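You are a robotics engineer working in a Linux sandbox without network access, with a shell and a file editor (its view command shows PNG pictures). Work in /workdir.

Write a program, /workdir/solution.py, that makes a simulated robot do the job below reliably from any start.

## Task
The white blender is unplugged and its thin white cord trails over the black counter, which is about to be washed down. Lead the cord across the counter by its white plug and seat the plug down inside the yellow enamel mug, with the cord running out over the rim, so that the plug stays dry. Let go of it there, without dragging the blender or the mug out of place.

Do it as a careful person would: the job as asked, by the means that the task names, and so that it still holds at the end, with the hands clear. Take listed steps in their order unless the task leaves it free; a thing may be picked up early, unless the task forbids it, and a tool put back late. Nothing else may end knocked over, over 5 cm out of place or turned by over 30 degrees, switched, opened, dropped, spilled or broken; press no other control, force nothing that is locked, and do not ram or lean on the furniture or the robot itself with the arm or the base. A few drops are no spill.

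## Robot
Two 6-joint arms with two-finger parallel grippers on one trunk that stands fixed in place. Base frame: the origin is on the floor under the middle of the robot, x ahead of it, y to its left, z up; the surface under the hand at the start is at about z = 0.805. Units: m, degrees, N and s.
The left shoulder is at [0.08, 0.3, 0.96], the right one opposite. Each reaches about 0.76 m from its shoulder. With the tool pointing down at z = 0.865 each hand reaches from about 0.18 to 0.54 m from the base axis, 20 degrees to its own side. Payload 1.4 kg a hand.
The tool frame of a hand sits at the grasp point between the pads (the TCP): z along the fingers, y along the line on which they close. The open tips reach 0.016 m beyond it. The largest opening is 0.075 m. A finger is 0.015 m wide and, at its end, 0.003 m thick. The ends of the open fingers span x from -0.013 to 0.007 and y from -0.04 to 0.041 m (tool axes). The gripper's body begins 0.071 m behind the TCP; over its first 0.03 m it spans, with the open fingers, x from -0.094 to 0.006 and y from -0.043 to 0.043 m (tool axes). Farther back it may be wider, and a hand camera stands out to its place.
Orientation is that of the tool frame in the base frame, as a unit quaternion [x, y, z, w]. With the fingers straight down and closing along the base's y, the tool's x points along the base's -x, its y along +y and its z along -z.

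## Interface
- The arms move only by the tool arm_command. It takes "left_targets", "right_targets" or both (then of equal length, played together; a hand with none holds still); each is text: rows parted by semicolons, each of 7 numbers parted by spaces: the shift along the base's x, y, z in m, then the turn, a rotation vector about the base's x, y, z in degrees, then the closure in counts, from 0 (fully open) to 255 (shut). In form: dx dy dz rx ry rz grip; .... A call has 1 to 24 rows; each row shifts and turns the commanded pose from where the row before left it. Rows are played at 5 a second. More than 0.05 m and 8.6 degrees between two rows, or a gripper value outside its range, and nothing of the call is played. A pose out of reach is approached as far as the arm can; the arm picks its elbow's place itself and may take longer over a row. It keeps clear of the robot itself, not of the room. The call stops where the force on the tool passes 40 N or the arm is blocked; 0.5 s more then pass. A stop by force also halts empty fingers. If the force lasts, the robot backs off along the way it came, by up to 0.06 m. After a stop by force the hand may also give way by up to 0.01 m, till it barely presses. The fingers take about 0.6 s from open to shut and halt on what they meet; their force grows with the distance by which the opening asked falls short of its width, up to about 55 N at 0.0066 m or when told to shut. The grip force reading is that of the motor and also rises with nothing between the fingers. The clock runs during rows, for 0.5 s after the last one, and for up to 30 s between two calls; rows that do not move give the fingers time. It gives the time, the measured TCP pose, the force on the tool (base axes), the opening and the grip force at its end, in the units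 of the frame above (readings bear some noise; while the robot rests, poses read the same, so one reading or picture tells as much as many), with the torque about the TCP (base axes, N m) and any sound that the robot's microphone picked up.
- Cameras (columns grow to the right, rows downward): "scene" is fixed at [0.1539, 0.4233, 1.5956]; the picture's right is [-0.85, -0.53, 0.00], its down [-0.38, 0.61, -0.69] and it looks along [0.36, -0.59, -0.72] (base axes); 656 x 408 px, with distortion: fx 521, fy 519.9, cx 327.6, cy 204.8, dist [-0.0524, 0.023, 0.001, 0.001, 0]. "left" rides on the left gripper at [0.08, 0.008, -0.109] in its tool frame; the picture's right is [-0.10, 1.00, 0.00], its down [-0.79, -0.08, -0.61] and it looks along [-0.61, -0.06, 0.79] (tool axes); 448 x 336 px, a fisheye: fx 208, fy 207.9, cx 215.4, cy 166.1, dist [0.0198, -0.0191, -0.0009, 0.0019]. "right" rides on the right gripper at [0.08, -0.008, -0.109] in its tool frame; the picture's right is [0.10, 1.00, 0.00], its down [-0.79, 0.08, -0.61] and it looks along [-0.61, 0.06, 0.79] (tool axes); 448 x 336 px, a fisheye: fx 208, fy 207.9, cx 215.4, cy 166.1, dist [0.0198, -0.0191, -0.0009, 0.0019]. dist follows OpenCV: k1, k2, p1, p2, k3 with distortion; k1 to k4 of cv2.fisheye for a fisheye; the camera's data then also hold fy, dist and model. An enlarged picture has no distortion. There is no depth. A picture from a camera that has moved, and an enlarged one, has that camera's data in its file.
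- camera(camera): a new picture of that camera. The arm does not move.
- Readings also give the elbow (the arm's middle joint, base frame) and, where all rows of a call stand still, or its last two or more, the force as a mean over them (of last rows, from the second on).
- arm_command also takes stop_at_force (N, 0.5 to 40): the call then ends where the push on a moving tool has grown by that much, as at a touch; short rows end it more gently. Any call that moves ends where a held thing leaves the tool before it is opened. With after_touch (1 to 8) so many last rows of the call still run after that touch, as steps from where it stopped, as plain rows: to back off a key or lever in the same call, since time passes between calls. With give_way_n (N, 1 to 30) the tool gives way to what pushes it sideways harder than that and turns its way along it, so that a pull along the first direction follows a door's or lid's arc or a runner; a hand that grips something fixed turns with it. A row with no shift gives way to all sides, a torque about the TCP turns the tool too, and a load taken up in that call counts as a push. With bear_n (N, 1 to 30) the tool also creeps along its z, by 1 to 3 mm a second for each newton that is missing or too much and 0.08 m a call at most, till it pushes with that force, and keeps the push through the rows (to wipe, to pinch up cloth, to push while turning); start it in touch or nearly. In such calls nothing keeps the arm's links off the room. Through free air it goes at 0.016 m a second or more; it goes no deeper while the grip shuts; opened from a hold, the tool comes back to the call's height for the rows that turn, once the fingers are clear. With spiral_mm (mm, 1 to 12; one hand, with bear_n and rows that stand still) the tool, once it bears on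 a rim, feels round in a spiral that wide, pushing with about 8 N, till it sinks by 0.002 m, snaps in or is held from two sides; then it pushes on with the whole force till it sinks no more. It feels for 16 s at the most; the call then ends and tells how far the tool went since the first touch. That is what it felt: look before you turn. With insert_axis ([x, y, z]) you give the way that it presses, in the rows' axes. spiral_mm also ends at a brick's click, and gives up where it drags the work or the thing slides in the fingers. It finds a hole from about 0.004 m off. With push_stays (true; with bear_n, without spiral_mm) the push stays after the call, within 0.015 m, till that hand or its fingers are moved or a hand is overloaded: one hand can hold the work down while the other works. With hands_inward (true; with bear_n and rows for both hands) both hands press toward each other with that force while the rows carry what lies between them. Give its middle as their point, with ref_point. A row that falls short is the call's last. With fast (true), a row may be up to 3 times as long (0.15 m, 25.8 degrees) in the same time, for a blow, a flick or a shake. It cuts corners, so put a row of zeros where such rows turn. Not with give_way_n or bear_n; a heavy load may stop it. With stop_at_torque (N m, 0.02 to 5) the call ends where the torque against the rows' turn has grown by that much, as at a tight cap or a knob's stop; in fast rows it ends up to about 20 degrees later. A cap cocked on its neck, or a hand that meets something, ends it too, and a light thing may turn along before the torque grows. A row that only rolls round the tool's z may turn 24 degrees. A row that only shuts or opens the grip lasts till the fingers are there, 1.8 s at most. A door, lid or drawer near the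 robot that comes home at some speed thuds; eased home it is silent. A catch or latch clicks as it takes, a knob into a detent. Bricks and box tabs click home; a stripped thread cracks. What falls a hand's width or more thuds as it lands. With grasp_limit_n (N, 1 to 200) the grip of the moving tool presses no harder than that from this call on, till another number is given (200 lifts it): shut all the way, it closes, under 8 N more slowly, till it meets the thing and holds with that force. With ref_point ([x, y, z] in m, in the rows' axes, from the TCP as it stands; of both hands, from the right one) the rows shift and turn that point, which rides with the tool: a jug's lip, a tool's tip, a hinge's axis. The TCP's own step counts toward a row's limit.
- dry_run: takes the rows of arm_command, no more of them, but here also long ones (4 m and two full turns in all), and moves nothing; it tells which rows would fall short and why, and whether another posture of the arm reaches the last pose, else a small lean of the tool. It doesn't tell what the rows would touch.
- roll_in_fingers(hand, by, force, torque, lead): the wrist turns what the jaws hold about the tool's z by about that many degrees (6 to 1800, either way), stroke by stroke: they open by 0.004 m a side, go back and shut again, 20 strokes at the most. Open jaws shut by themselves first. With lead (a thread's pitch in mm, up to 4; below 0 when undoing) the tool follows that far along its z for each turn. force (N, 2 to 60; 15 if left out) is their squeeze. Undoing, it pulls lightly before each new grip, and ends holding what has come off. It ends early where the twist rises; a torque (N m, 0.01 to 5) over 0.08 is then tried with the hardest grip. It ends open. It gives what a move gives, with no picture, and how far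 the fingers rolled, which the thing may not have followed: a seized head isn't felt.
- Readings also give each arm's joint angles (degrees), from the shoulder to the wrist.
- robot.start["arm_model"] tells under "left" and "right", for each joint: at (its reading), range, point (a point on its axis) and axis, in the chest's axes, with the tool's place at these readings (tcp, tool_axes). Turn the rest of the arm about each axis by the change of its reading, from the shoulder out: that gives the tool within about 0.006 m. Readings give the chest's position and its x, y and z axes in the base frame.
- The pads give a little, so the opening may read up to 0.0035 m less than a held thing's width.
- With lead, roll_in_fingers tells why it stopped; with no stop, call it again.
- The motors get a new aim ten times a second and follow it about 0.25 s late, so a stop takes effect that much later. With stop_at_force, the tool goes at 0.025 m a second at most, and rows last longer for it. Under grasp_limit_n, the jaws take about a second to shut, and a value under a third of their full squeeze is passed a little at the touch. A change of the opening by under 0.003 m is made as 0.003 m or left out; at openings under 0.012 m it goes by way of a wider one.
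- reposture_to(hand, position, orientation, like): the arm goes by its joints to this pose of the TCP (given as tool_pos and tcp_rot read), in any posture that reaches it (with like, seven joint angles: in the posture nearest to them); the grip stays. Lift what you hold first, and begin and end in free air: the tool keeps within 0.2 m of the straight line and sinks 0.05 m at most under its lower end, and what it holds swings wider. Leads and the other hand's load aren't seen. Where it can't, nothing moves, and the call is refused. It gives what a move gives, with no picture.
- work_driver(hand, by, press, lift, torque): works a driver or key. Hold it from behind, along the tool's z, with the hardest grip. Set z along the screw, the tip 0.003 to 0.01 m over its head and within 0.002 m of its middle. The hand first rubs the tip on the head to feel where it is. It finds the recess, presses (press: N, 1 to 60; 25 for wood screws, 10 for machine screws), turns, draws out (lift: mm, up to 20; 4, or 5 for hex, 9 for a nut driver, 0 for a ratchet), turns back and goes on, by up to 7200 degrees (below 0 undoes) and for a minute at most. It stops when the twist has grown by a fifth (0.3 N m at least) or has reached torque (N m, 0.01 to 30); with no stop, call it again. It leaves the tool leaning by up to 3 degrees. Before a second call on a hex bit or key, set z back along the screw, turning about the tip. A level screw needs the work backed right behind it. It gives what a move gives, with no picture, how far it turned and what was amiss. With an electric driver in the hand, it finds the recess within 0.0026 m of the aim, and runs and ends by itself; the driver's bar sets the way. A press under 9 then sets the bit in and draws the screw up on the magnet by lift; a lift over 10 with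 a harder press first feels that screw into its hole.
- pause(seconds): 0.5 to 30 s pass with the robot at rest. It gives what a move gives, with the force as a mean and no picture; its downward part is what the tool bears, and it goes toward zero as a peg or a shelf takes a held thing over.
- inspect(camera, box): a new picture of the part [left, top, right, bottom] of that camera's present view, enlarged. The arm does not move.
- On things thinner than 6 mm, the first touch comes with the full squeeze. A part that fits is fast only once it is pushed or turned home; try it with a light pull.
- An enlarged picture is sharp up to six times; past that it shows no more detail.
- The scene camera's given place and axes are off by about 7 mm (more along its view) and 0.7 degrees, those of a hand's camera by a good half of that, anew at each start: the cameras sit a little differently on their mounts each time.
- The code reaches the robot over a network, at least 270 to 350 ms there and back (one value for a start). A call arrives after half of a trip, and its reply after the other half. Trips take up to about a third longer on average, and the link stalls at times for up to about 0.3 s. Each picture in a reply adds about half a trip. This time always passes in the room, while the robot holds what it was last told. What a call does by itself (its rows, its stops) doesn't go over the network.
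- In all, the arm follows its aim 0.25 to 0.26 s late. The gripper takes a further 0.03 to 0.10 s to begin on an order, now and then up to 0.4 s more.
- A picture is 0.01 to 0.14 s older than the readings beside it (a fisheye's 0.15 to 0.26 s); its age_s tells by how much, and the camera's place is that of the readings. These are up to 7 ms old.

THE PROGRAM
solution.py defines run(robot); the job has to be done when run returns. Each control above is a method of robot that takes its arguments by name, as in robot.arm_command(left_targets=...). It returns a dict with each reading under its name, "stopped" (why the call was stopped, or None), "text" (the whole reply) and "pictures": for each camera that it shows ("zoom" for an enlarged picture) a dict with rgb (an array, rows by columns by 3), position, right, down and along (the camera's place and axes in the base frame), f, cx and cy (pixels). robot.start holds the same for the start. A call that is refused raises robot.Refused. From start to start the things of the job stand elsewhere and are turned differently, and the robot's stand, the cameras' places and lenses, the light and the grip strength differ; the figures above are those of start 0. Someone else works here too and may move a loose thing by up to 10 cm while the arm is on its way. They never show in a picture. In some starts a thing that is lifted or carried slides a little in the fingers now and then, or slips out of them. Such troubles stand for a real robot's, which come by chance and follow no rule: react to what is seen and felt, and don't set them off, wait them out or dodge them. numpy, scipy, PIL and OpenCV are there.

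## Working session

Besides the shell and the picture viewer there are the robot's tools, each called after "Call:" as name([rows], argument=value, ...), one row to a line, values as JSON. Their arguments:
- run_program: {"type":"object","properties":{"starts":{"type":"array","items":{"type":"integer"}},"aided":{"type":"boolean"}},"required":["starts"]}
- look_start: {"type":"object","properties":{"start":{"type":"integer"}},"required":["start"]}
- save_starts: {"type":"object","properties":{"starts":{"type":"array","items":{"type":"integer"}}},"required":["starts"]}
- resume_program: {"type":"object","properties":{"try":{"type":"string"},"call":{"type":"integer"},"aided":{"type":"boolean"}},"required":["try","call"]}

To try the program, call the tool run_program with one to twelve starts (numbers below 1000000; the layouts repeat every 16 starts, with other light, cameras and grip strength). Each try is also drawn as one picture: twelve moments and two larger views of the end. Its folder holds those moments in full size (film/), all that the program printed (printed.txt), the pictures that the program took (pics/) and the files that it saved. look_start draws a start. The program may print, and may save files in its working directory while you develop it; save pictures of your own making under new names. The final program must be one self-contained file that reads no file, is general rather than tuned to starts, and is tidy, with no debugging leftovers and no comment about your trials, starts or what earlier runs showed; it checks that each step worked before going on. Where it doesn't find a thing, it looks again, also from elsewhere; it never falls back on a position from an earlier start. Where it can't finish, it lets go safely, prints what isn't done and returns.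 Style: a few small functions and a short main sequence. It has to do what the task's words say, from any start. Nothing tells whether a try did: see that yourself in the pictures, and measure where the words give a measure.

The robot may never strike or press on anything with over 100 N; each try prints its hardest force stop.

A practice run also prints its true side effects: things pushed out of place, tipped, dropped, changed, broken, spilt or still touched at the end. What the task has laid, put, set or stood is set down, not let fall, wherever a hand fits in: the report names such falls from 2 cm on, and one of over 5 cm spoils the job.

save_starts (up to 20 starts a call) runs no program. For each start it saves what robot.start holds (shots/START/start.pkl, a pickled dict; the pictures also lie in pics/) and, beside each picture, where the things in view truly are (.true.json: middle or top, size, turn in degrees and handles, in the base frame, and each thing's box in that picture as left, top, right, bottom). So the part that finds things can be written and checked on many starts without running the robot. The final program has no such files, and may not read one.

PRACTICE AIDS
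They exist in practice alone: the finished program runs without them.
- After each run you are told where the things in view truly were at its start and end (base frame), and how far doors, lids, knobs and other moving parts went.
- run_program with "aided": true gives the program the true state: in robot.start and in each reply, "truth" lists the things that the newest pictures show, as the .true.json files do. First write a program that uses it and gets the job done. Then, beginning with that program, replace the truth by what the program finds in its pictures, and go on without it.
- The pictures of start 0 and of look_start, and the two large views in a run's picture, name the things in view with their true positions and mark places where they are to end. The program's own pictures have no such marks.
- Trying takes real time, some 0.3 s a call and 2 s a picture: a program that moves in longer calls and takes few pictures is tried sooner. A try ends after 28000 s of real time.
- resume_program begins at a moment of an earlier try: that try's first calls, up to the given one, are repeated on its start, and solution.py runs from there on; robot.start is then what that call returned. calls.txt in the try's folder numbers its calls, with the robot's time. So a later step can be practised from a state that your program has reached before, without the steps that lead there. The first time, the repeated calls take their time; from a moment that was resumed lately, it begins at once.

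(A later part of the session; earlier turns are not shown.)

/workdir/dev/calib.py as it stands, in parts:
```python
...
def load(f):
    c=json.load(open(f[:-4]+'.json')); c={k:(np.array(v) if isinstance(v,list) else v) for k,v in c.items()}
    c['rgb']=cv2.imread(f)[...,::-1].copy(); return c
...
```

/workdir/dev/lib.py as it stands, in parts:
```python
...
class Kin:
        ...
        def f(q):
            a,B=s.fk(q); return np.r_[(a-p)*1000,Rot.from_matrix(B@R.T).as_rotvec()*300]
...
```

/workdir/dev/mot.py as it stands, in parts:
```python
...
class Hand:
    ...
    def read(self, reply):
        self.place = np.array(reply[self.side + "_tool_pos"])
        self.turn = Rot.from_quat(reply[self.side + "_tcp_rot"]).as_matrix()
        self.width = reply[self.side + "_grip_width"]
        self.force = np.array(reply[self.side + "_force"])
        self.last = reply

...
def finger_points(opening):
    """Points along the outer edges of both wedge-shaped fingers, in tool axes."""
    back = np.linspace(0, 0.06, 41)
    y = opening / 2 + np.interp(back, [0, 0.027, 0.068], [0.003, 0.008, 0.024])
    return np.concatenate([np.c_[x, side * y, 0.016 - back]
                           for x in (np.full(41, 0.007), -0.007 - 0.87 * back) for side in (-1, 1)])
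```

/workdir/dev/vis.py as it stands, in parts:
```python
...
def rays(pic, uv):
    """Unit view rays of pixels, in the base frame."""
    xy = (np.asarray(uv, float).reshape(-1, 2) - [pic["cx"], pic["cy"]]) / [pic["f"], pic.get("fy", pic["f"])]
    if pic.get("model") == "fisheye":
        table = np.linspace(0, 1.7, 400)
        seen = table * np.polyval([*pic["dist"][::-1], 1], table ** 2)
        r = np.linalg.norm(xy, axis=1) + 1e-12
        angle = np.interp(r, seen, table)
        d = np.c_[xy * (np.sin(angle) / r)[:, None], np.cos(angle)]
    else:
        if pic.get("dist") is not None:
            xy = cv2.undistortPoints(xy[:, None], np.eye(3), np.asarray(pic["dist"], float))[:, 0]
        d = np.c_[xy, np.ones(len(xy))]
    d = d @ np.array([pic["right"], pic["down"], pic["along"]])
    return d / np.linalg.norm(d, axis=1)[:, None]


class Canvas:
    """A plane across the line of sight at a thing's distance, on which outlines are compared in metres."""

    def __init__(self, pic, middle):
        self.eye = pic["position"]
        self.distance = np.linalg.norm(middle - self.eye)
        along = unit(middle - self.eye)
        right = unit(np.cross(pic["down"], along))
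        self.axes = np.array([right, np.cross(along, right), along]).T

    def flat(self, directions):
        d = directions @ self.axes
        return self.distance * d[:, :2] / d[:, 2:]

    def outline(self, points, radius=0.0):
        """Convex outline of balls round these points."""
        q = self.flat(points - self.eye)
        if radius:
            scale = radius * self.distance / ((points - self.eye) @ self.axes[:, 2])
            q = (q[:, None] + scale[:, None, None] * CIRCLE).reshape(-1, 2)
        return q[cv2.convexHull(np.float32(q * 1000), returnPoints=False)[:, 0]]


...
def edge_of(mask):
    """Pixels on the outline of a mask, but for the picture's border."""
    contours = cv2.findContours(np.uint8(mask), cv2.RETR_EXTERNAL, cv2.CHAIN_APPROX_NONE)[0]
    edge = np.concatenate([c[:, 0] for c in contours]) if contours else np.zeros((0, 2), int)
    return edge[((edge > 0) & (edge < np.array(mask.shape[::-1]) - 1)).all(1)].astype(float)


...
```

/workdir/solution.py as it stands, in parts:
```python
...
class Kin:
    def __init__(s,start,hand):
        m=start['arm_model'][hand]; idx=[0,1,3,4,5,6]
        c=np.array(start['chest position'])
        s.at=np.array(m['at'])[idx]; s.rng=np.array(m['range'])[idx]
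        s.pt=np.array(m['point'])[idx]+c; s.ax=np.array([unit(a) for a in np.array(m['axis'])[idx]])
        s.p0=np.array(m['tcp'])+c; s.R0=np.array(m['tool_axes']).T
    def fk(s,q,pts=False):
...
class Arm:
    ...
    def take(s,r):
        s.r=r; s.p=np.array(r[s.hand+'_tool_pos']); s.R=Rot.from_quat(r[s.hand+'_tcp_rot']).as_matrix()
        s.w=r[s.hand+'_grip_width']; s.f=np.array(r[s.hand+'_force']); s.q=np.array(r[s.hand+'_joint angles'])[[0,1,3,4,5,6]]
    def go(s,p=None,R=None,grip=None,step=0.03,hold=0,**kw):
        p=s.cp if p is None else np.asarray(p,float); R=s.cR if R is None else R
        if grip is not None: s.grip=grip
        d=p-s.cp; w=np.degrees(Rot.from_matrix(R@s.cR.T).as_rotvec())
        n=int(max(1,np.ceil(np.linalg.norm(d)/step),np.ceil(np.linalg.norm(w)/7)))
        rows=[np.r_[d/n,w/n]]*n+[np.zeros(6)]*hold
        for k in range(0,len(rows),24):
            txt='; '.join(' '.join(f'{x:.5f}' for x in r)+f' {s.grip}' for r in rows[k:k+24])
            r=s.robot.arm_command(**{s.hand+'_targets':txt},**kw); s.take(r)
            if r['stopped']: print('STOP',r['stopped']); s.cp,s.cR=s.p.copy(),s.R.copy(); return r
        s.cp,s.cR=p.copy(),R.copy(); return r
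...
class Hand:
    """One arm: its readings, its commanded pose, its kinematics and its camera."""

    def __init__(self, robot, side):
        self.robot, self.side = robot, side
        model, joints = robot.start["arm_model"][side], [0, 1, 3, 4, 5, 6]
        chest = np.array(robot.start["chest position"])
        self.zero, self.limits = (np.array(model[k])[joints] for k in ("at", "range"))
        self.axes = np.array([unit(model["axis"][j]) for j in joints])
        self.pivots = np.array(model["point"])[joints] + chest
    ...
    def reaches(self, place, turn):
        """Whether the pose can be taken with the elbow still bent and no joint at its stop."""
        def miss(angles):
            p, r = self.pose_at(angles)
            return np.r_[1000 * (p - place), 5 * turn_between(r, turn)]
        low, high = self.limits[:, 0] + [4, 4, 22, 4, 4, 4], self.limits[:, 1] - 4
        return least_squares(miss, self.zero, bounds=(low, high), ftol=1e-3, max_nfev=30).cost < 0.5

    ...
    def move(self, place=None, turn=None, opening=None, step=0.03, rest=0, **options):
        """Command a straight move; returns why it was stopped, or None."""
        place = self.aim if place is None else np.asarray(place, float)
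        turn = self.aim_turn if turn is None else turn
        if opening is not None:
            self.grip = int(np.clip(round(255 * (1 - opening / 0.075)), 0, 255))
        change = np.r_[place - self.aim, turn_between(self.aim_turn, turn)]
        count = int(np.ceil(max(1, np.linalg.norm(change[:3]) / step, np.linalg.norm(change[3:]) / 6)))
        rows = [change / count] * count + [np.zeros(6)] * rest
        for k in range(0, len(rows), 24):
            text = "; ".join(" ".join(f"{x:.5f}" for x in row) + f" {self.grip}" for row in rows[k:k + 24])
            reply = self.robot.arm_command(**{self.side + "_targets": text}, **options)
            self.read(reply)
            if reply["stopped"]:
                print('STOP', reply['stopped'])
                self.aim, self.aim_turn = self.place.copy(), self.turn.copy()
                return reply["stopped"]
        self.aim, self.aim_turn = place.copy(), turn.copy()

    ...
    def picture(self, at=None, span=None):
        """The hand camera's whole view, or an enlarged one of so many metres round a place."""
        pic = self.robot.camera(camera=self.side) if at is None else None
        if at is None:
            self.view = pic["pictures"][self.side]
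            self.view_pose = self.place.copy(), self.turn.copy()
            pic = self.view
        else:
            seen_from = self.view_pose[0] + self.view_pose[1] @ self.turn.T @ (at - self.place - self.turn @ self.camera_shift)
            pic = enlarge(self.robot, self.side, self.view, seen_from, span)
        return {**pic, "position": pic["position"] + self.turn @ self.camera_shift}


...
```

View /workdir/viz/a.png

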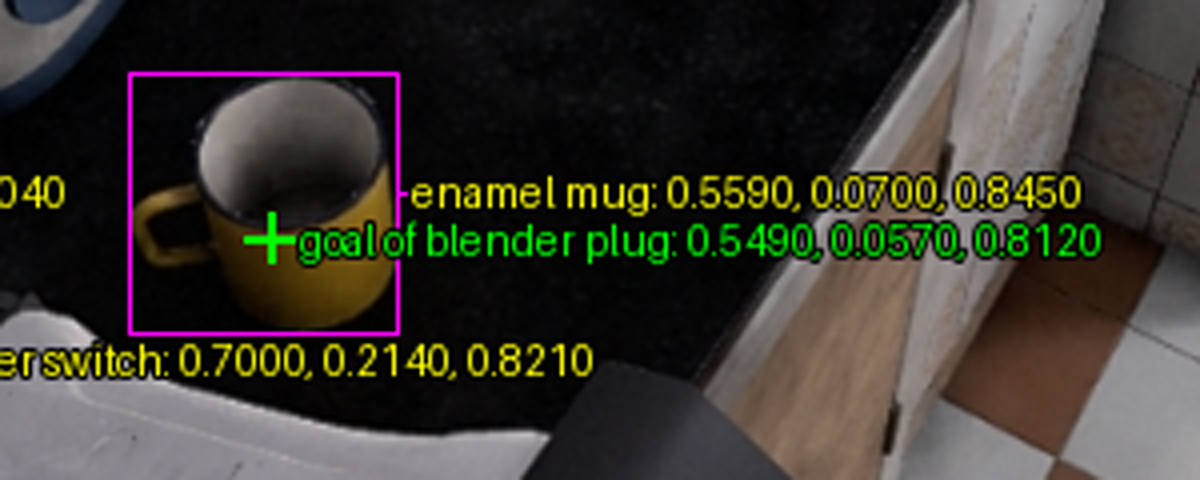

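```bash
cd /workdir; cat > dev/s1.py <<'E'
"""Lead the blender's cord by its plug to the yellow mug, and seat the plug inside."""
from collections import namedtuple

import cv2
import numpy as np
from scipy.optimize import least_squares
from scipy.spatial.transform import Rotation

COUNTER = 0.805
CARRY = 0.97                            # height at which the hand and the plug pass over the mug
UP = np.array([0.0, 0.0, 1.0])
CIRCLE = np.array([[np.cos(a), np.sin(a)] for a in np.radians(np.arange(0, 360, 15))])
CORNERS = np.array([[a, b, c] for a in (-1, 1) for b in (-1, 1) for c in (-1, 1)], float)

# The plug's origin is the middle of its block; x points to the cord, y along the pins.
PLUG_HALF = np.array([0.018, 0.012, 0.0166])
PIN_OFFSET = 0.0097
PLUG_PARTS = [(CORNERS * (PLUG_HALF - 0.0057), 0.0057),           # each part: points, and a radius round them
              (np.array([[0, 0, PIN_OFFSET], [0, 0.0292, PIN_OFFSET]]), 0.002),
              (np.array([[0, 0, -PIN_OFFSET], [0, 0.0292, -PIN_OFFSET]]), 0.002),
              (np.array([[0.018, 0, 0], [0.031, 0, 0]]), 0.0043)]

# The mug's origin is the middle of its rim.
MUG_RADIUS, MUG_HEIGHT, MUG_RIM = 0.039, 0.081, 0.0025

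Pose = namedtuple("Pose", "place turn score", defaults=[1.0])


class Trouble(Exception):
    """A step did not work."""


# ---------------------------------------------------------------- geometry

def unit(v):
    return np.asarray(v, float) / np.linalg.norm(v)


def rotation(degrees):
    return Rotation.from_rotvec(np.radians(degrees)).as_matrix()


def turn_between(a, b):
    return np.degrees(Rotation.from_matrix(b @ a.T).as_rotvec())


def heading_of(v):
    return np.degrees(np.arctan2(v[1], v[0]))


def leaning(heading, tilt):
    """Tool axes with the fingers down, then swung by tilt toward heading; the camera trails."""
    return rotation([0, 0, heading]) @ rotation([0, -tilt, 0]) @ np.diag([-1.0, 1, -1])


def finger_points(opening):
    """Points along the outer edges of both wedge-shaped fingers, in tool axes."""
    back = np.linspace(0, 0.06, 41)
    y = opening / 2 + np.interp(back, [0, 0.027, 0.068], [0.003, 0.008, 0.024])
    return np.concatenate([np.c_[x, side * y, 0.016 - back]
                           for x in (np.full(41, 0.007), -0.007 - 0.87 * back) for side in (-1, 1)])


def plug_points(plug):
    ends = [[0, 0.031, PIN_OFFSET], [0, 0.031, -PIN_OFFSET], [0.036, 0, 0]]
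    return plug.place + np.r_[CORNERS * (PLUG_HALF - 0.002), ends] @ plug.turn.T


def mug_ring(mug, depth, radius=MUG_RADIUS):
    return mug.place + np.c_[radius * CIRCLE, np.full(len(CIRCLE), -depth)] @ mug.turn.T


# ---------------------------------------------------------------- pictures

def project(pic, places):
    """Pixels of places, in a fisheye's picture or an enlarged one."""
    d = (places - pic["position"]) @ np.array([pic["right"], pic["down"], pic["along"]]).T
    xy = d[..., :2] / d[..., 2:]
    if pic.get("model") == "fisheye":
        r = np.linalg.norm(d[..., :2], axis=-1, keepdims=True) + 1e-12
        angle = np.arctan2(r, d[..., 2:])
        xy = d[..., :2] / r * angle * np.polyval([*pic["dist"][::-1], 1], angle ** 2)
    return xy * [pic["f"], pic.get("fy", pic["f"])] + [pic["cx"], pic["cy"]]


def rays(pic, pixels):
    """Unit view rays of pixels, in the base frame."""
    xy = (np.reshape(pixels, (-1, 2)) - [pic["cx"], pic["cy"]]) / [pic["f"], pic.get("fy", pic["f"])]
    r = np.linalg.norm(xy, axis=1) + 1e-12
    angle = np.arctan(r)
    if pic.get("model") == "fisheye":
        table = np.linspace(0, 1.4, 400)
        angle = np.interp(r, table * np.polyval([*pic["dist"][::-1], 1], table ** 2), table)
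    d = np.c_[xy * (np.sin(angle) / r)[:, None], np.cos(angle)]
    return d @ np.array([pic["right"], pic["down"], pic["along"]])


def pixels_per_metre(pic, place):
    return pic["f"] / np.linalg.norm(place - pic["position"])


def disc(radius):
    size = 2 * max(1, int(round(radius))) + 1
    return cv2.getStructuringElement(cv2.MORPH_ELLIPSE, (size, size))


def smooth(pic):
    return cv2.GaussianBlur(pic["rgb"].astype(np.float32), (0, 0), 0.8)


def brightness(pic):
    return np.sqrt(smooth(pic).mean(2) / 255)


def white_mask(pic):
    rgb, bright = smooth(pic), brightness(pic)
    grey = rgb.min(2) > 0.62 * rgb.max(2)
    dark, light = np.percentile(bright, 30), np.percentile(bright * grey, 99)
    return np.uint8(grey & (bright > dark + 0.4 * (light - dark)))


def yellow_mask(pic):
    r, g, b = smooth(pic).transpose(2, 0, 1)
    return np.uint8((b < 0.55 * g) & (g > 0.62 * r) & (g < 1.1 * r) & (g - b > 18))


def area_of(pic, places):
    """Mask of the convex area that these places cover."""
    mask = np.zeros(pic["rgb"].shape[:2], np.uint8)
    return cv2.fillConvexPoly(mask, cv2.convexHull(np.int32(np.round(project(pic, places)))), 1)


def edge_of(mask):
    """Pixels on the outline of a mask, but for the picture's border."""
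    contours = cv2.findContours(np.uint8(mask), cv2.RETR_EXTERNAL, cv2.CHAIN_APPROX_NONE)[0]
    edge = np.concatenate([c[:, 0] for c in contours]) if contours else np.zeros((0, 2), int)
    return edge[((edge > 0) & (edge < np.array(mask.shape[::-1]) - 1)).all(1)].astype(float)


def spots(pic, mask, height, smallest, largest):
    """Places over the counter where the mask has a blob of such a radius; the most clear-cut first."""
    v, u = np.indices(mask.shape).reshape(2, -1)
    sight = rays(pic, np.c_[u, v])
    distance = (height - pic["position"][2]) / np.minimum(sight[:, 2], -0.05)
    places = pic["position"] + distance[:, None] * sight
    depth = cv2.distanceTransform(mask, cv2.DIST_L2, 5)
    radius = depth.ravel() * distance / pic["f"]
    usable = (0.33 < places[:, 0]) & (places[:, 0] < 0.85) & (abs(places[:, 1]) < 0.48)
    peaks = (depth == cv2.dilate(depth, disc(4))).ravel() & (smallest < radius) & (radius < largest)
    found = []
    for k in sorted(np.flatnonzero(peaks & usable), key=lambda k: -radius[k]):
        ring = np.clip(np.int32([u[k], v[k]] + 2.6 * depth[v[k], u[k]] * CIRCLE), 0, [u[-1], v[-1]])
        crowded = mask[ring[:, 1], ring[:, 0]].mean()
        if crowded < 0.45 and all(np.linalg.norm(places[k] - p) > largest for _, p in found):
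            found.append((crowded, places[k]))
    return [place for _, place in sorted(found, key=lambda f: f[0])[:4]]


# ---------------------------------------------------------------- fitting shapes to outlines

class Canvas:
    """A plane across the line of sight at a thing's distance, on which outlines are compared in metres."""

    def __init__(self, pic, middle, edge):
        self.eye = pic["position"]
        self.distance = np.linalg.norm(middle - self.eye)
        along = unit(middle - self.eye)
        right = unit(np.cross(pic["down"], along))
        self.axes = np.array([right, np.cross(along, right), along]).T
        self.edge = self.flat(rays(pic, edge[::max(1, len(edge) // 160)]))
        self.grain = max(0.001, 2.5 * self.distance / pic["f"])

    def flat(self, directions):
        d = directions @ self.axes
        return self.distance * d[:, :2] / d[:, 2:]

    def outside(self, points, radius=0.0):
        """How far the edge lies outside the convex outline of balls round these points."""
        q = self.flat(points - self.eye)
        if radius:
            scale = radius * self.distance / ((points - self.eye) @ self.axes[:, 2])
            q = (q[:, None] + scale[:, None, None] * CIRCLE).reshape(-1, 2)
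        hull = q[cv2.convexHull(np.float32(q * 1000), returnPoints=False)[:, 0]]
        sides = np.roll(hull, -1, 0) - hull
        normals = np.c_[sides[:, 1], -sides[:, 0]] / (np.linalg.norm(sides, axis=1)[:, None] + 1e-12)
        return (self.edge @ normals.T - (hull * normals).sum(1)).max(1)


def plug_gaps(canvas, plug):
    return np.min([canvas.outside(plug.place + points @ plug.turn.T, r) for points, r in PLUG_PARTS], 0)


def mug_gaps(canvas, mug):
    """Distances from the outline of the yellow wall, which leaves out the mouth."""
    top = mug_ring(mug, MUG_RIM)
    gaps = canvas.outside(np.r_[top, mug_ring(mug, MUG_HEIGHT)])
    from_above = (canvas.eye - top[0]) @ mug.turn[:, 2] > 0
    return np.maximum(gaps, -canvas.outside(top)) if from_above else gaps


def fit(canvas, gaps, guess, slack):
    """The pose that lays a shape's outline on the edge; its score is the share of the edge explained.

    slack: how far the pose may stray from the guess, along x, y, z in mm and about them in degrees."""
    def pose(x):
        return Pose(guess.place + x[:3] / 1000, rotation(x[3:]) @ guess.turn)

    def cost(x, scale):
        misses = gaps(canvas, pose(x)) / (scale * canvas.grain)
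        return np.r_[np.sign(misses) * np.sqrt(np.log1p(misses ** 2)), 1.5 * x / slack]

    x = np.zeros(6)
    for scale in (3, 1, 0.4):
        x = least_squares(cost, x, args=(scale,), ftol=1e-3, max_nfev=20).x
    return pose(x)._replace(score=np.mean(abs(gaps(canvas, pose(x))) < 0.5 * canvas.grain))


def best(poses):
    return max(poses, key=lambda pose: pose.score)


def fit_plug(pic, mask, place, turn=None):
    """The plug's pose near this place; with no turn given, every way that it can lie is tried."""
    scale = pixels_per_metre(pic, place)
    near = np.linalg.norm(np.indices(mask.shape)[::-1].T - project(pic, place), axis=2).T < 0.025 * scale
    depth = cv2.distanceTransform(mask, cv2.DIST_L2, 5) * near
    v, u = np.unravel_index(depth.argmax(), depth.shape)
    labels = cv2.connectedComponents(mask)[1]
    edge = edge_of(labels == labels[v, u])
    edge = edge[np.linalg.norm(edge - [u, v], axis=1) < 0.04 * scale]
    if depth.max() < 0.006 * scale or len(edge) < 40:
        return Pose(place, turn, 0.0)
    middle = pic["position"] + rays(pic, [u, v])[0] * np.linalg.norm(place - pic["position"])
    canvas = Canvas(pic, middle, edge)
    guesses = [Pose(middle, turn)]
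    if turn is None:
        guesses = [Pose(middle, rotation([0, 0, heading]) @ rotation([roll, 0, 0]))
                   for heading in range(0, 360, 20) for roll in (0, 90, 180, 240, 300)]
        guesses.sort(key=lambda guess: np.minimum(abs(plug_gaps(canvas, guess)), 0.006).mean())
    return best(fit(canvas, plug_gaps, guess, np.array([50, 50, 20, 8, 8, 30])) for guess in guesses[:10])


def fit_mug(pic, place, turn=None):
    """The pose of the mug near this place; a given turn is kept to."""
    mask = yellow_mask(pic)
    scale = pixels_per_metre(pic, place)
    joined = cv2.morphologyEx(mask, cv2.MORPH_CLOSE, disc(0.005 * scale))
    count, labels, stats, _ = cv2.connectedComponentsWithStats(cv2.morphologyEx(joined, cv2.MORPH_OPEN, disc(0.007 * scale)))
    if count < 2:
        return Pose(place, turn, 0.0)
    wall = labels == 1 + stats[1:, cv2.CC_STAT_AREA].argmax()
    sight = rays(pic, np.argwhere(wall)[::7, ::-1])
    ray = unit(sight.mean(0))
    middle = pic["position"] + ray * 2 * MUG_RADIUS / np.ptp(sight @ unit(np.cross(ray, UP)))
    canvas = Canvas(pic, middle, edge_of(wall))
    if turn is not None:
        return fit(canvas, mug_gaps, Pose(place, turn), np.array([30, 30, 30, 2, 2, 1]))
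    return best(fit(canvas, mug_gaps, Pose(middle + height * UP, np.eye(3)), np.array([50, 50, 50, 5, 5, 1]))
                for height in (0.03, 0.045, 0.06, 0.075))


def fingertips(pic):
    """Pixels of the dark fingertips before a light wall, from left to right."""
    dark = cv2.threshold(np.uint8(255 * brightness(pic)), 0, 1, cv2.THRESH_BINARY_INV + cv2.THRESH_OTSU)[1]
    count, labels, stats, _ = cv2.connectedComponentsWithStats(cv2.morphologyEx(dark, cv2.MORPH_OPEN, disc(2)))
    tips = []
    for k, (_, top, _, height, area) in enumerate(stats):
        if k and top + height == len(dark) and area > 0.01 * dark.size:
            v, u = np.nonzero(labels[:top + 4] == k)
            tips.append([u.mean(), v.mean() - 1.5])
    return sorted(tips)
E
cat > dev/t5.py <<'E'
import pickle,time,sys
exec(open('dev/s1.py').read())
np.set_printoptions(precision=3,suppress=True,linewidth=200)
for s in (0,5,6,8,9,13):
    D=pickle.load(open(f'runs/007_start{s}/data.pkl','rb'))
    g=lambda k: D[k]['pic'] if isinstance(D[k],dict) else D[k][3]
    pic=g('survey'); c=np.array(D['plug']['centre'] if isinstance(D['plug'],dict) else D['plug'])
    print(s,'plug',c,'mug',D['mug'] if not isinstance(D['mug'],dict) else D['mug']['centre'])
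    t=time.time()
    P=spots(pic,white_mask(pic),COUNTER+0.017,0.009,0.024); M=spots(pic,cv2.morphologyEx(yellow_mask(pic),cv2.MORPH_CLOSE,disc(3)),COUNTER+0.04,0.018,0.055)
    print('  P',np.array(P).tolist() and np.round(P,3).tolist(),'M',np.round(M,3).tolist(),round(time.time()-t,2))
    for k in ('plugfar','plugnear'):
        z=g(k); t=time.time(); r=fit_plug(z,white_mask(z),P[0] if k=='plugfar' else c)
        print('  ',k,(r.place-c)*1000,turn_between(np.eye(3),r.turn),round(r.score,2),round(time.time()-t,2))
    z=g('mugfar'); t=time.time(); r=fit_mug(z,M[0]); print('   mug',r.place,turn_between(np.eye(3),r.turn),round(r.score,2),round(time.time()-t,2))
E
python3 dev/t5.py
python3 - <<'E'
import pickle,numpy as np,json
for s in range(16):
    T={}
    for c in ('scene','left','right'):
        d=json.load(open(f'/workdir/shots/{s}/pics/000_{c}.true.json'))
        for t in (d if isinstance(d,list) else d['things']): T[t['name']]=t
    print(s,T.get('blender plug',{}).get('centre'),T['enamel mug']['centre'],T['enamel mug']['yaw'],end=' | ')
E
```

```text
0 plug [ 0.55  -0.153  0.822] mug [0.548 0.056 0.845]
  P [[0.565, -0.157, 0.822], [0.636, 0.106, 0.822], [0.593, 0.149, 0.822], [0.364, 0.022, 0.822]] M [[0.527, 0.029, 0.845]] 0.06
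   plugfar [17.762 -2.965 -1.59 ] [-1.648 -2.423  1.28 ] 0.79 0.47
   plugnear [13.692 -9.695  1.196] [-2.313 -1.556  0.788] 0.67 0.56
   mug [0.556 0.065 0.879] [-0.977 -1.781 -0.052] 0.93 0.1
5 plug [ 0.6   -0.103  0.822] mug [0.502 0.119 0.845]
  P [[0.627, -0.093, 0.822], [0.607, 0.245, 0.822], [0.549, 0.268, 0.822], [0.584, 0.274, 0.822]] M [[0.5, 0.116, 0.845]] 0.05
   plugfar [ 8.554  5.962 13.624] [ 1.721 -3.836 -1.067] 0.84 0.5
   plugnear [ 4.823  0.92  10.951] [ 1.479 -3.707 -1.322] 0.76 0.52
   mug [0.506 0.131 0.904] [ 2.599 -3.287 -0.087] 0.94 0.09
6 plug [ 0.65  -0.053  0.822] mug [0.552 0.176 0.845]
  P [[0.554, 0.22, 0.822], [0.617, -0.073, 0.822], [0.736, 0.411, 0.822], [0.42, -0.026, 0.822]] M [[0.491, 0.105, 0.845]] 0.05
0 [0.55, -0.153, 0.822] [0.559, 0.07, 0.845] 51.0 | 1 [0.6, -0.103, 0.822] [0.55, 0.195, 0.845] 24.0 | 2 [0.6, -0.153, 0.822] [0.484, 0.075, 0.845] 158.0 | 3 [0.65, -0.053, 0.822] [0.637, 0.114, 0.845] 82.0 | 4 [0.55, -0.103, 0.822] [0.464, 0.153, 0.845] -41.0 | 5 [0.6, -0.103, 0.822] [0.507, 0.136, 0.845] 72.0 | 6 [0.65, -0.053, 0.822] [0.569, 0.177, 0.845] 3.0 | 7 [0.6, -0.053, 0.822] [0.469, 0.164, 0.845] 153.0 | 8 [0.55, -0.102, 0.822] [0.613, -0.001, 0.845] -134.0 | 9 [0.55, -0.053, 0.822] [0.533, 0.211, 0.845] -43.0 | 10 [0.6, -0.103, 0.822] [0.621, 0.059, 0.845] 42.0 | 11 [0.6, -0.153, 0.822] [0.582, 0.065, 0.845] -102.0 | 12 [0.55, -0.053, 0.822] [0.461, 0.229, 0.845] -158.0 | 13 [0.65, -0.153, 0.822] [0.682, -0.041, 0.845] -26.0 | 14 [0.6, -0.103, 0.822] [0.527, 0.13, 0.845] 8.0 | 15 [0.6, -0.053, 0.822] [0.488, 0.057, 0.845] -129.0 | Traceback (most recent call last):
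  File "/workdir/dev/t5.py", line 14, in <module>
    print('  ',k,(r.place-c)*1000,turn_between(np.eye(3),r.turn),round(r.score,2),round(time.time()-t,2))
                                  ~~~~~~~~~~~~^^^^^^^^^^^^^^^^^^
  File "<string>", line 44, in turn_between
ValueError: matmul: Input operand 0 does not have enough dimensions (has 0, gufunc core with signature (n?,k),(k,m?)->(n?,m?) requires 1)
```

```bash
cd /workdir; cat > dev/t5.py <<'E'
import pickle,time,sys
exec(open('dev/s1.py').read())
np.set_printoptions(precision=3,suppress=True,linewidth=200)
ims=[]
for s in (0,5,6,8,9,13):
    D=pickle.load(open(f'runs/007_start{s}/data.pkl','rb'))
    g=lambda k: D[k]['pic'] if isinstance(D[k],dict) else D[k][3]
    pic=g('survey'); c=np.array(D['plug'])-[0,0.0095,0]
    print(s,'plug',c,'mug',D['mug'])
    M=spots(pic,cv2.morphologyEx(yellow_mask(pic),cv2.MORPH_CLOSE,disc(3)),COUNTER+0.04,0.018,0.055)
    z=g('mugfar'); mug=r=fit_mug(z,M[0]); print('   mug',np.round(M,3).tolist(),r.place,turn_between(np.eye(3),r.turn),round(r.score,2))
    w=white_mask(pic)*(1-area_of(pic,np.r_[mug_ring(mug,0),mug_ring(mug,MUG_HEIGHT)]))
    P=spots(pic,w,COUNTER+0.017,0.009,0.024)
    print('   P',np.round(P,3).tolist())
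    for k in ('plugfar','plugnear'):
        z=g(k); r=fit_plug(z,white_mask(z),P[0] if k=='plugfar' else c)
        print('  ',k,(r.place-c)*1000,r.score and turn_between(np.eye(3),r.turn),round(r.score,2))
    ims.append(np.repeat(w[...,None],3,2)*120+yellow_mask(pic)[...,None]*np.uint8([0,130,130]))
cv2.imwrite('viz/a.png',np.vstack([np.hstack(ims[:3]),np.hstack(ims[3:])]))
E
python3 dev/t5.py
```

```text
0 plug [ 0.55  -0.163  0.822] mug [0.548 0.056 0.845]
   mug [[0.527, 0.029, 0.845]] [0.556 0.065 0.879] [-0.977 -1.781 -0.052] 0.93
   P [[0.565, -0.157, 0.822], [0.364, 0.022, 0.822], [0.749, 0.089, 0.822], [0.366, -0.034, 0.822]]
   plugfar [17.762  6.535 -1.59 ] [-1.648 -2.423  1.28 ] 0.79
   plugnear [13.574 -0.198  1.272] [-2.228 -1.667  0.744] 0.7
5 plug [ 0.6   -0.112  0.822] mug [0.502 0.119 0.845]
   mug [[0.5, 0.116, 0.845]] [0.506 0.131 0.904] [ 2.599 -3.287 -0.087] 0.94
   P [[0.627, -0.093, 0.822], [0.416, -0.004, 0.822], [0.397, 0.084, 0.822], [0.834, 0.1, 0.822]]
   plugfar [ 8.554 15.462 13.624] [ 1.721 -3.836 -1.067] 0.84
   plugnear [ 4.819 10.419 10.955] [ 1.481 -3.708 -1.321] 0.76
6 plug [ 0.65  -0.062  0.822] mug [0.552 0.176 0.845]
   mug [[0.491, 0.105, 0.845]] [0.522 0.164 0.864] [-1.843  1.922 -0.046] 0.83
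   P [[0.617, -0.073, 0.822], [0.736, 0.411, 0.822], [0.42, -0.026, 0.822], [0.429, -0.118, 0.822]]
   plugfar [-12.915  -2.733 -17.097] [-3.377  0.854  3.747] 0.75
   plugnear [  0.566  -7.592 -13.031] [-5.138  1.247  1.651] 0.77
8 plug [ 0.55  -0.111  0.822] mug [0.625 0.012 0.845]
   mug [[0.565, -0.02, 0.845]] [ 0.608 -0.004  0.88 ] [1.433 1.288 0.382] 0.83
   P [[0.519, -0.122, 0.822], [0.717, 0.102, 0.822]]
   plugfar [-21.053  -9.006  -7.248] [ 0.649  1.47  -3.865] 0.84
   plugnear [-13.974  -5.027  -9.309] [ 1.301  1.539 -3.493] 0.84
9 plug [ 0.55  -0.062  0.822] mug [0.52  0.223 0.845]
   mug [[0.528, 0.215, 0.845]] [0.536 0.229 0.9  ] [ 3.831 -1.838  0.025] 0.89
   P [[0.566, -0.047, 0.822], [0.821, 0.18, 0.822], [0.761, 0.124, 0.822], [0.376, 0.11, 0.822]]
   plugfar [12.655 14.017  1.606] [ 1.987 -1.848 -1.93 ] 0.84
   plugnear [10.466 10.492  2.825] [ 2.792 -1.938 -1.423] 0.76
13 plug [ 0.65  -0.163  0.822] mug [ 0.666 -0.033  0.845]
   mug [[0.641, -0.043, 0.845]] [ 0.659 -0.026  0.898] [ 0.531 -3.004 -0.029] 0.91
   P [[0.678, -0.153, 0.822], [0.447, -0.099, 0.822], [0.437, 0.134, 0.822], [0.443, -0.014, 0.822]]
   plugfar [7.609 9.673 6.17 ] [-1.218 -3.263  0.309] 0.86
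   plugnear [-0.991 -0.061  2.852] [-1.783 -1.137  0.111] 0.63
```

View /workdir/viz/a.png

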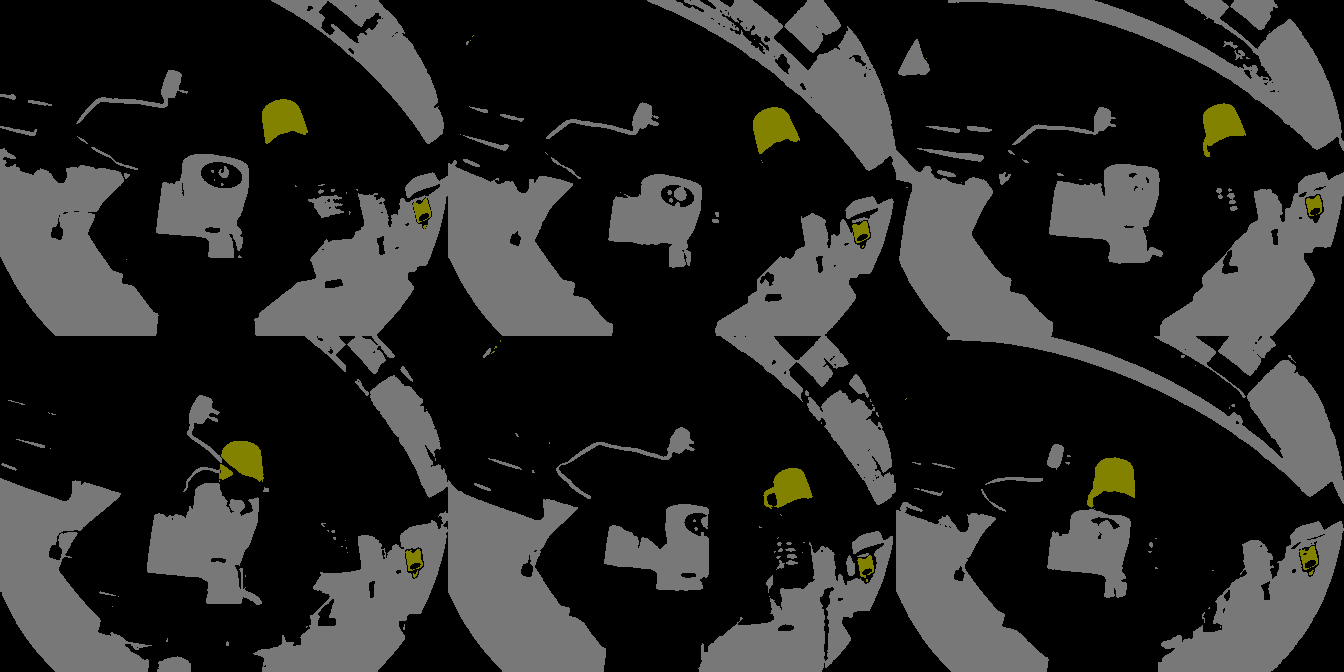

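```bash
cd /workdir; cat > dev/s2.py <<'E'


# ---------------------------------------------------------------- arm

class Hand:
    """One arm: its readings, its commanded pose, its kinematics and its camera."""

    def __init__(self, robot, side):
        self.robot, self.side = robot, side
        model, joints = robot.start["arm_model"][side], [0, 1, 3, 4, 5, 6]
        chest = np.array(robot.start["chest position"])
        self.zero, self.limits = (np.array(model[key])[joints] for key in ("at", "range"))
        self.axes = np.array([unit(model["axis"][j]) for j in joints])
        self.pivots = np.array(model["point"])[joints] + chest
        self.home = Pose(np.array(model["tcp"]) + chest, np.array(model["tool_axes"]).T)
        self.read(robot.start)
        self.aim, self.grip = Pose(self.place, self.turn), 0
        self.lens = robot.start["pictures"][side]
        self.mount = {key: self.lens[key] @ self.turn for key in ("right", "down", "along")}
        self.eye, self.eye_error = (self.lens["position"] - self.place) @ self.turn, np.zeros(3)

    def read(self, reply):
        self.place = np.array(reply[self.side + "_tool_pos"])
        self.turn = Rotation.from_quat(reply[self.side + "_tcp_rot"]).as_matrix()
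        self.width = reply[self.side + "_grip_width"]

    def pose_at(self, angles):
        turn, shift = np.eye(3), np.zeros(3)
        for step, pivot in zip(rotation(self.axes * (angles - self.zero)[:, None]), self.pivots):
            shift, turn = shift + turn @ (pivot - step @ pivot), turn @ step
        return Pose(turn @ self.home.place + shift, turn @ self.home.turn)

    def reaches(self, place, turn):
        """Whether the pose can be taken with the elbow still bent and no joint at its stop."""
        def miss(angles):
            pose = self.pose_at(angles)
            return np.r_[1000 * (pose.place - place), 5 * turn_between(pose.turn, turn)]

        low, high = self.limits[:, 0] + [4, 4, 22, 4, 4, 4], self.limits[:, 1] - 4
        return least_squares(miss, self.zero, bounds=(low, high), ftol=1e-3, max_nfev=30).cost < 0.5

    def heading_to(self, place):
        return heading_of(place - self.pivots[0])

    def lean_for(self, place, heading, tilts):
        """The first of these tilts with which the hand gets to a place."""
        for tilt in tilts:
            if self.reaches(place, leaning(heading, tilt)):
                return tilt
        raise Trouble(f"{np.round(place, 2)} is out of reach")

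    def move(self, place=None, turn=None, opening=None, step=0.03, rest=0, **options):
        """Command a straight move, with at most step metres a row."""
        goal = Pose(self.aim.place if place is None else np.array(place), self.aim.turn if turn is None else turn)
        if opening is not None:
            self.grip = int(np.clip(round(255 * (1 - opening / 0.075)), 0, 255))
        change = np.r_[goal.place - self.aim.place, turn_between(self.aim.turn, goal.turn)]
        count = int(np.ceil(max(1, np.linalg.norm(change[:3]) / step, np.linalg.norm(change[3:]) / 6)))
        rows = [change / count] * count + [np.zeros(6)] * rest
        for k in range(0, len(rows), 24):
            text = "; ".join(" ".join(f"{x:.5f}" for x in row) + f" {self.grip}" for row in rows[k:k + 24])
            reply = self.robot.arm_command(**{self.side + "_targets": text}, **options)
            self.read(reply)
            if reply["stopped"]:
                self.aim = Pose(self.place, self.turn)
                raise Trouble(reply["stopped"])
        self.aim = goal

    def settle(self, place, turn=None, within=0.0012, tries=4, **options):
        """Move a short way, making up for the sag and the friction of the soft joints."""
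        for gain in [1.0] + [0.85] * tries:
            ahead = self.aim.place + gain * (place - self.place) - place
            self.move(place + np.clip(ahead, -0.025, 0.025), turn, rest=1, **options)
            if np.linalg.norm(place - self.place) < within:
                break

    def picture(self, place=None, span=None):
        """The hand camera's whole view, or an enlarged one of so many metres round a place."""
        if place is None:
            pic = self.robot.camera(camera=self.side)["pictures"][self.side]
        else:
            view = {**self.lens, **{key: self.turn @ axis for key, axis in self.mount.items()},
                    "position": self.place + self.turn @ (self.eye + self.eye_error)}
            size = np.array(view["rgb"].shape[1::-1])
            half = np.clip(0.5 * span * pixels_per_metre(view, place), 20, size[1] / 2)
            middle = np.clip(project(view, place), half, size - half)
            box = [int(x) for x in np.r_[middle - half, middle + half]]
            pic = self.robot.inspect(camera=self.side, box=box)["pictures"]["zoom"]
        return {**pic, "position": pic["position"] + self.turn @ self.eye_error}


# ---------------------------------------------------------------- finding things

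def calibrate(hand):
    """Find where the camera truly sits on the hand, from the fingertips seen before the wall."""
    for y, tilt in ((-0.28, 78), (-0.33, 88), (-0.22, 70)):
        hand.move([0.45, y, 1.15], leaning(0, tilt), opening=0.075, step=0.045)
        pic = hand.picture(hand.place + hand.turn @ [0.003, 0, 0.005], 0.115)
        pixels = fingertips(pic)
        if len(pixels) == 2:
            tips = [[0.0065, side * (hand.width / 2 + 0.0017), 0.016] for side in (-1, 1)]
            across = [np.eye(3) - np.outer(ray, ray) for ray in rays(pic, pixels) @ hand.turn]
            error = np.linalg.solve(sum(across), sum(a @ tip for a, tip in zip(across, tips))) - hand.eye
            log('cal', error * 1000)
            if np.linalg.norm(error) < 0.02:
                hand.eye_error = error
                return


def see_mug(hand, place, turn=None):
    """The mug's pose, if it stands near this place."""
    mug = fit_mug(hand.picture(place - 0.035 * UP, 0.18), place, turn)
    log('mug', mug)
    if mug.score > 0.55 and abs(mug.place[2] - COUNTER - MUG_HEIGHT) < 0.04 and mug.turn[2, 2] > 0.97:
        return mug


def mug_in_view(hand):
    pic = hand.picture()
    for place in spots(pic, cv2.morphologyEx(yellow_mask(pic), cv2.MORPH_CLOSE, disc(3)), COUNTER + 0.04, 0.016, 0.06):
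        mug = see_mug(hand, place + 0.035 * UP)
        if mug:
            return mug


def white_beside(pic, mug):
    """What is white, but for the mug's inside."""
    return white_mask(pic) & ~area_of(pic, np.r_[mug_ring(mug, 0), mug_ring(mug, MUG_HEIGHT)])


def see_plug(hand, place, turn=None):
    """The plug's pose, if it is near this place."""
    pic = hand.picture(place, 0.11)
    plug = fit_plug(pic, white_mask(pic), place, turn)
    log('plug', plug)
    if plug.score > 0.5 and abs(plug.place[2] - place[2]) < 0.04:
        return plug


def plug_in_view(hand, mug):
    pic = hand.picture()
    for place in spots(pic, white_beside(pic, mug), COUNTER + PLUG_HALF[2], 0.009, 0.024):
        plug = see_plug(hand, place)
        if plug:
            return plug


def search(hand, find, name):
    """Look over the counter from one side after another till a thing is found."""
    for x, y, heading, tilt in ((0.44, -0.12, 20, 30), (0.42, 0.02, 40, 35), (0.44, -0.25, 0, 35), (0.54, -0.05, 20, 35)):
        hand.move([x, y, 1.03], leaning(heading, tilt), step=0.045)
        found = find()
        if found:
            return found
    raise Trouble(f"the {name} was not found")


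# ---------------------------------------------------------------- steps

def grasp_pose(plug, tilt):
    """Tool pose on the cord's half of the block, with the fingers' straight edge passing beside the pins."""
    sides = np.r_[plug.turn.T[1:], -plug.turn.T[1:]]
    up = sides[sides[:, 2].argmax()]
    frame = np.c_[plug.turn[:, 0], np.cross(up, plug.turn[:, 0]), up]
    angle, depth = np.radians(tilt), 0.002
    along = 0.0042 / np.cos(angle) + (PIN_OFFSET + depth) * np.tan(angle)
    turn = frame @ leaning(0, tilt)
    return Pose(plug.place + frame @ [along, 0, -depth] - turn @ [0.007, 0, 0.016], turn)


def pick_up(hand, plug):
    """Grip the plug, lift it, and return its pose in tool axes."""
    heading = heading_of(plug.turn[:, 0])
    tilt = hand.lean_for(np.r_[plug.place[:2] + 0.012 * plug.turn[:2, 0], COUNTER + 0.035], heading, range(0, 52, 3))
    hand.move(np.r_[plug.place[:2] - 0.03 * plug.turn[:2, 0], CARRY], leaning(heading, tilt + 10), opening=0.07)
    hand.move(np.r_[plug.place[:2] - 0.01 * plug.turn[:2, 0], COUNTER + 0.11], leaning(heading, tilt + 4))
    for height in (0.014, 0.0):
        plug = see_plug(hand, plug.place, plug.turn)
        if not plug:
            raise Trouble("the plug is not where it was")
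        grasp = grasp_pose(plug, tilt + max(0, -np.degrees(plug.turn[2, 0])))
        hand.settle(grasp.place + height * UP, grasp.turn, within=0.001 + 0.1 * height, step=0.012)
    log('at', (hand.place - grasp.place) * 1000, tilt)
    hand.move(opening=0, grasp_limit_n=25, rest=2)
    log('shut', hand.width)
    if not 0.019 < hand.width < 0.037:
        raise Trouble("the fingers did not close on the plug's block")
    held = Pose((plug.place - hand.place) @ hand.turn, hand.turn.T @ plug.turn)
    hand.move(hand.aim.place + [-0.006, 0, 0.055], step=0.006)
    return in_hand(hand, held)


def in_hand(hand, held):
    """Where the plug now sits between the fingers."""
    if hand.width < 0.015:
        raise Trouble("the plug has slipped out")
    plug = see_plug(hand, hand.place + hand.turn @ held.place, hand.turn @ held.turn)
    if plug:
        new = Pose((plug.place - hand.place) @ hand.turn, hand.turn.T @ plug.turn)
        log('held', new.place * 1000, 'slid', (new.place - held.place) * 1000, turn_between(held.turn, new.turn), hand.width)
        return new
    return held


def go_over(hand, mug, tilts):
    """Bring the hand over the mug, following the mug if it has been moved, and return the mug's pose."""
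    for _ in range(4):
        heading = hand.heading_to(mug.place)
        ahead = rotation([0, 0, heading])[:, 0]
        place = np.r_[mug.place[:2], CARRY] - 0.035 * ahead
        hand.move(place, leaning(heading, hand.lean_for(place, heading, tilts)), step=0.02)
        seen = see_mug(hand, mug.place)
        if seen and np.linalg.norm((seen.place - mug.place)[:2]) < 0.035:
            return seen
        if not seen:
            hand.move(place - 0.08 * ahead + 0.02 * UP, leaning(heading, 40), step=0.02)
        mug = seen or mug_in_view(hand)
        if not mug:
            break
    raise Trouble("the mug is not where it was")


def deepest_fit(points):
    """The lowest place, from the middle of the rim, at which points carried by the tool keep off the mug's wall."""
    place = None
    for height in np.arange(0.02, -0.03, -0.002):
        inside = points[points[:, 2] + height < 0.002]
        (x, y), radius = cv2.minEnclosingCircle(np.float32(1000 * inside[:, :2]))
        if place is not None and radius > 33:
            break
        place = np.array([-x / 1000, -y / 1000, height])
    return place


def put_in(hand, held, mug):
    """Lower the plug into the mug nose first, let go and draw back."""
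    heading = hand.heading_to(mug.place)
    turn = leaning(heading, hand.lean_for(mug.place, heading, range(75, 50, -5)))
    spot = deepest_fit(np.r_[finger_points(hand.width + 0.008), plug_points(held)] @ turn.T)
    log('spot', spot * 1000)
    hand.move(mug.place + mug.turn @ np.r_[spot[:2], 0.07], mug.turn @ turn, step=0.015)
    seen = see_mug(hand, mug.place, mug.turn)
    if not seen or np.linalg.norm(seen.place - mug.place) > 0.02:
        raise Trouble("the mug is not where it was")
    log('again', (seen.place - mug.place) * 1000)
    mug = seen
    hand.settle(mug.place + mug.turn @ np.r_[spot[:2], 0.05], within=0.002, tries=3, step=0.01)
    snap(hand, 'over')
    hand.settle(mug.place + mug.turn @ spot, within=0.002, tries=2, step=0.006)
    snap(hand, 'down')
    hand.move(opening=hand.width + 0.011, rest=3)
    hand.move(hand.aim.place + 0.05 * UP - 0.05 * hand.turn[:, 2], step=0.008)
    snap(hand, 'open', mug.place)
    return mug


def seat(hand, mug):
    """Ease the plug down past the rim with the shut fingertips."""
    hand.move(opening=0)
    mug = go_over(hand, mug, range(35, 80, 5))
    heading = hand.heading_to(mug.place)
    turn = mug.turn @ leaning(heading, 3 + hand.lean_for(mug.place + 0.03 * UP, heading, range(18, 60, 3)))
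    rim = mug.place - turn @ [0.007, 0, 0.016]
    hand.move(rim + 0.035 * UP, turn, step=0.015)
    hand.settle(rim + 0.012 * mug.turn[:, 2], within=0.002, tries=2, step=0.01)
    hand.settle(rim - 0.027 * mug.turn[:, 2], within=0.003, tries=1, step=0.005)
    snap(hand, 'push')
    hand.move(hand.aim.place + 0.075 * UP, step=0.005)
    return mug


def plug_is_in(hand, mug):
    heading = hand.heading_to(mug.place)
    place = np.r_[mug.place[:2], 1.05] - 0.02 * rotation([0, 0, heading])[:, 0]
    hand.move(place, leaning(heading, hand.lean_for(place, heading, range(20, 80, 5))), opening=0.075)
    mug = see_mug(hand, mug.place)
    snap(hand, 'end', mug.place)
    return True


def let_go(hand, rest):
    """Lay the plug back where it was taken from, if it is still held, and raise the open hand."""
    if hand.grip == 255 and hand.width > 0.015 and rest:
        if hand.place[2] > rest.place[2] + 0.02:
            hand.move(np.r_[hand.aim.place[:2], CARRY], step=0.015)
            hand.move(np.r_[rest.place[:2], CARRY], rest.turn, step=0.02)
            hand.settle(rest.place + 0.003 * UP, within=0.002, step=0.01)
    hand.move(opening=0.06, rest=3)
    hand.move(np.r_[hand.aim.place[:2] - 0.03 * hand.turn[:2, 2], CARRY + 0.02], step=0.015)


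def run(robot):
    hand, other = Hand(robot, "right"), Hand(robot, "left")
    other.move(other.place + [-0.02, 0.03, 0.12], step=0.045)
    other.move(other.aim.place + [-0.02, 0.1, 0.08], step=0.045)
    calibrate(hand)
    for _ in range(4):
        rest = None
        try:
            mug = search(hand, lambda: mug_in_view(hand), "mug")
            plug = search(hand, lambda: plug_in_view(hand, mug), "plug")
            rest = grasp_pose(plug, 45)
            held = pick_up(hand, plug)
            hand.move(np.r_[hand.aim.place[:2], CARRY] - [0.02, 0, 0], rotation([0, -8, 0]) @ hand.aim.turn, step=0.012)
            held = in_hand(hand, held)
            mug = go_over(hand, mug, range(55, 80, 5))
            held = in_hand(hand, held)
            mug = put_in(hand, held, mug)
            mug = seat(hand, mug)
            if plug_is_in(hand, mug):
                print("The plug is in the mug.")
                return
        except Trouble as trouble:
            print("Trying again:", trouble)
            let_go(hand, rest)
    print("Not done: the plug is not in the mug.")
E
cat > dev/dbg.py <<'E'

np.set_printoptions(precision=3,suppress=True,linewidth=200)
def log(*a):
    print(*[f'{x.place} {np.round(turn_between(np.eye(3),x.turn)) if x.turn is not None else None} {x.score:.2f}' if isinstance(x,Pose) else (np.round(x,1) if isinstance(x,np.ndarray) else x) for x in a],file=open('log.txt','a'))
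def snap(H,tag,at=None):
    S=H.robot.start['pictures']['scene']; at=H.place if at is None else at
    u,v=project(S,at); hx=0.115*S['f']/np.linalg.norm(at-S['position']); hy=hx*0.7
    u=np.clip(u,hx,656-hx);v=np.clip(v,hy,408-hy)
    r=H.robot.inspect(camera='scene',box=[int(u-hx),int(v-hy),int(u+hx),int(v+hy)])
    T={t['name']:t for t in r.get('truth') or []}; t,m=T.get('blender plug'),T.get('enamel mug')
    log('SNAP',tag,str(H.place),(H.place-H.aim.place)*1000,H.width,'|',t and (t['centre'],t['foot_top_z']),m and (m['centre'],m['yaw'],m['tilt']))
E
cat dev/s1.py dev/dbg.py dev/s2.py > solution.py; python3 -c "import solution"
```

```text
(no output)
```

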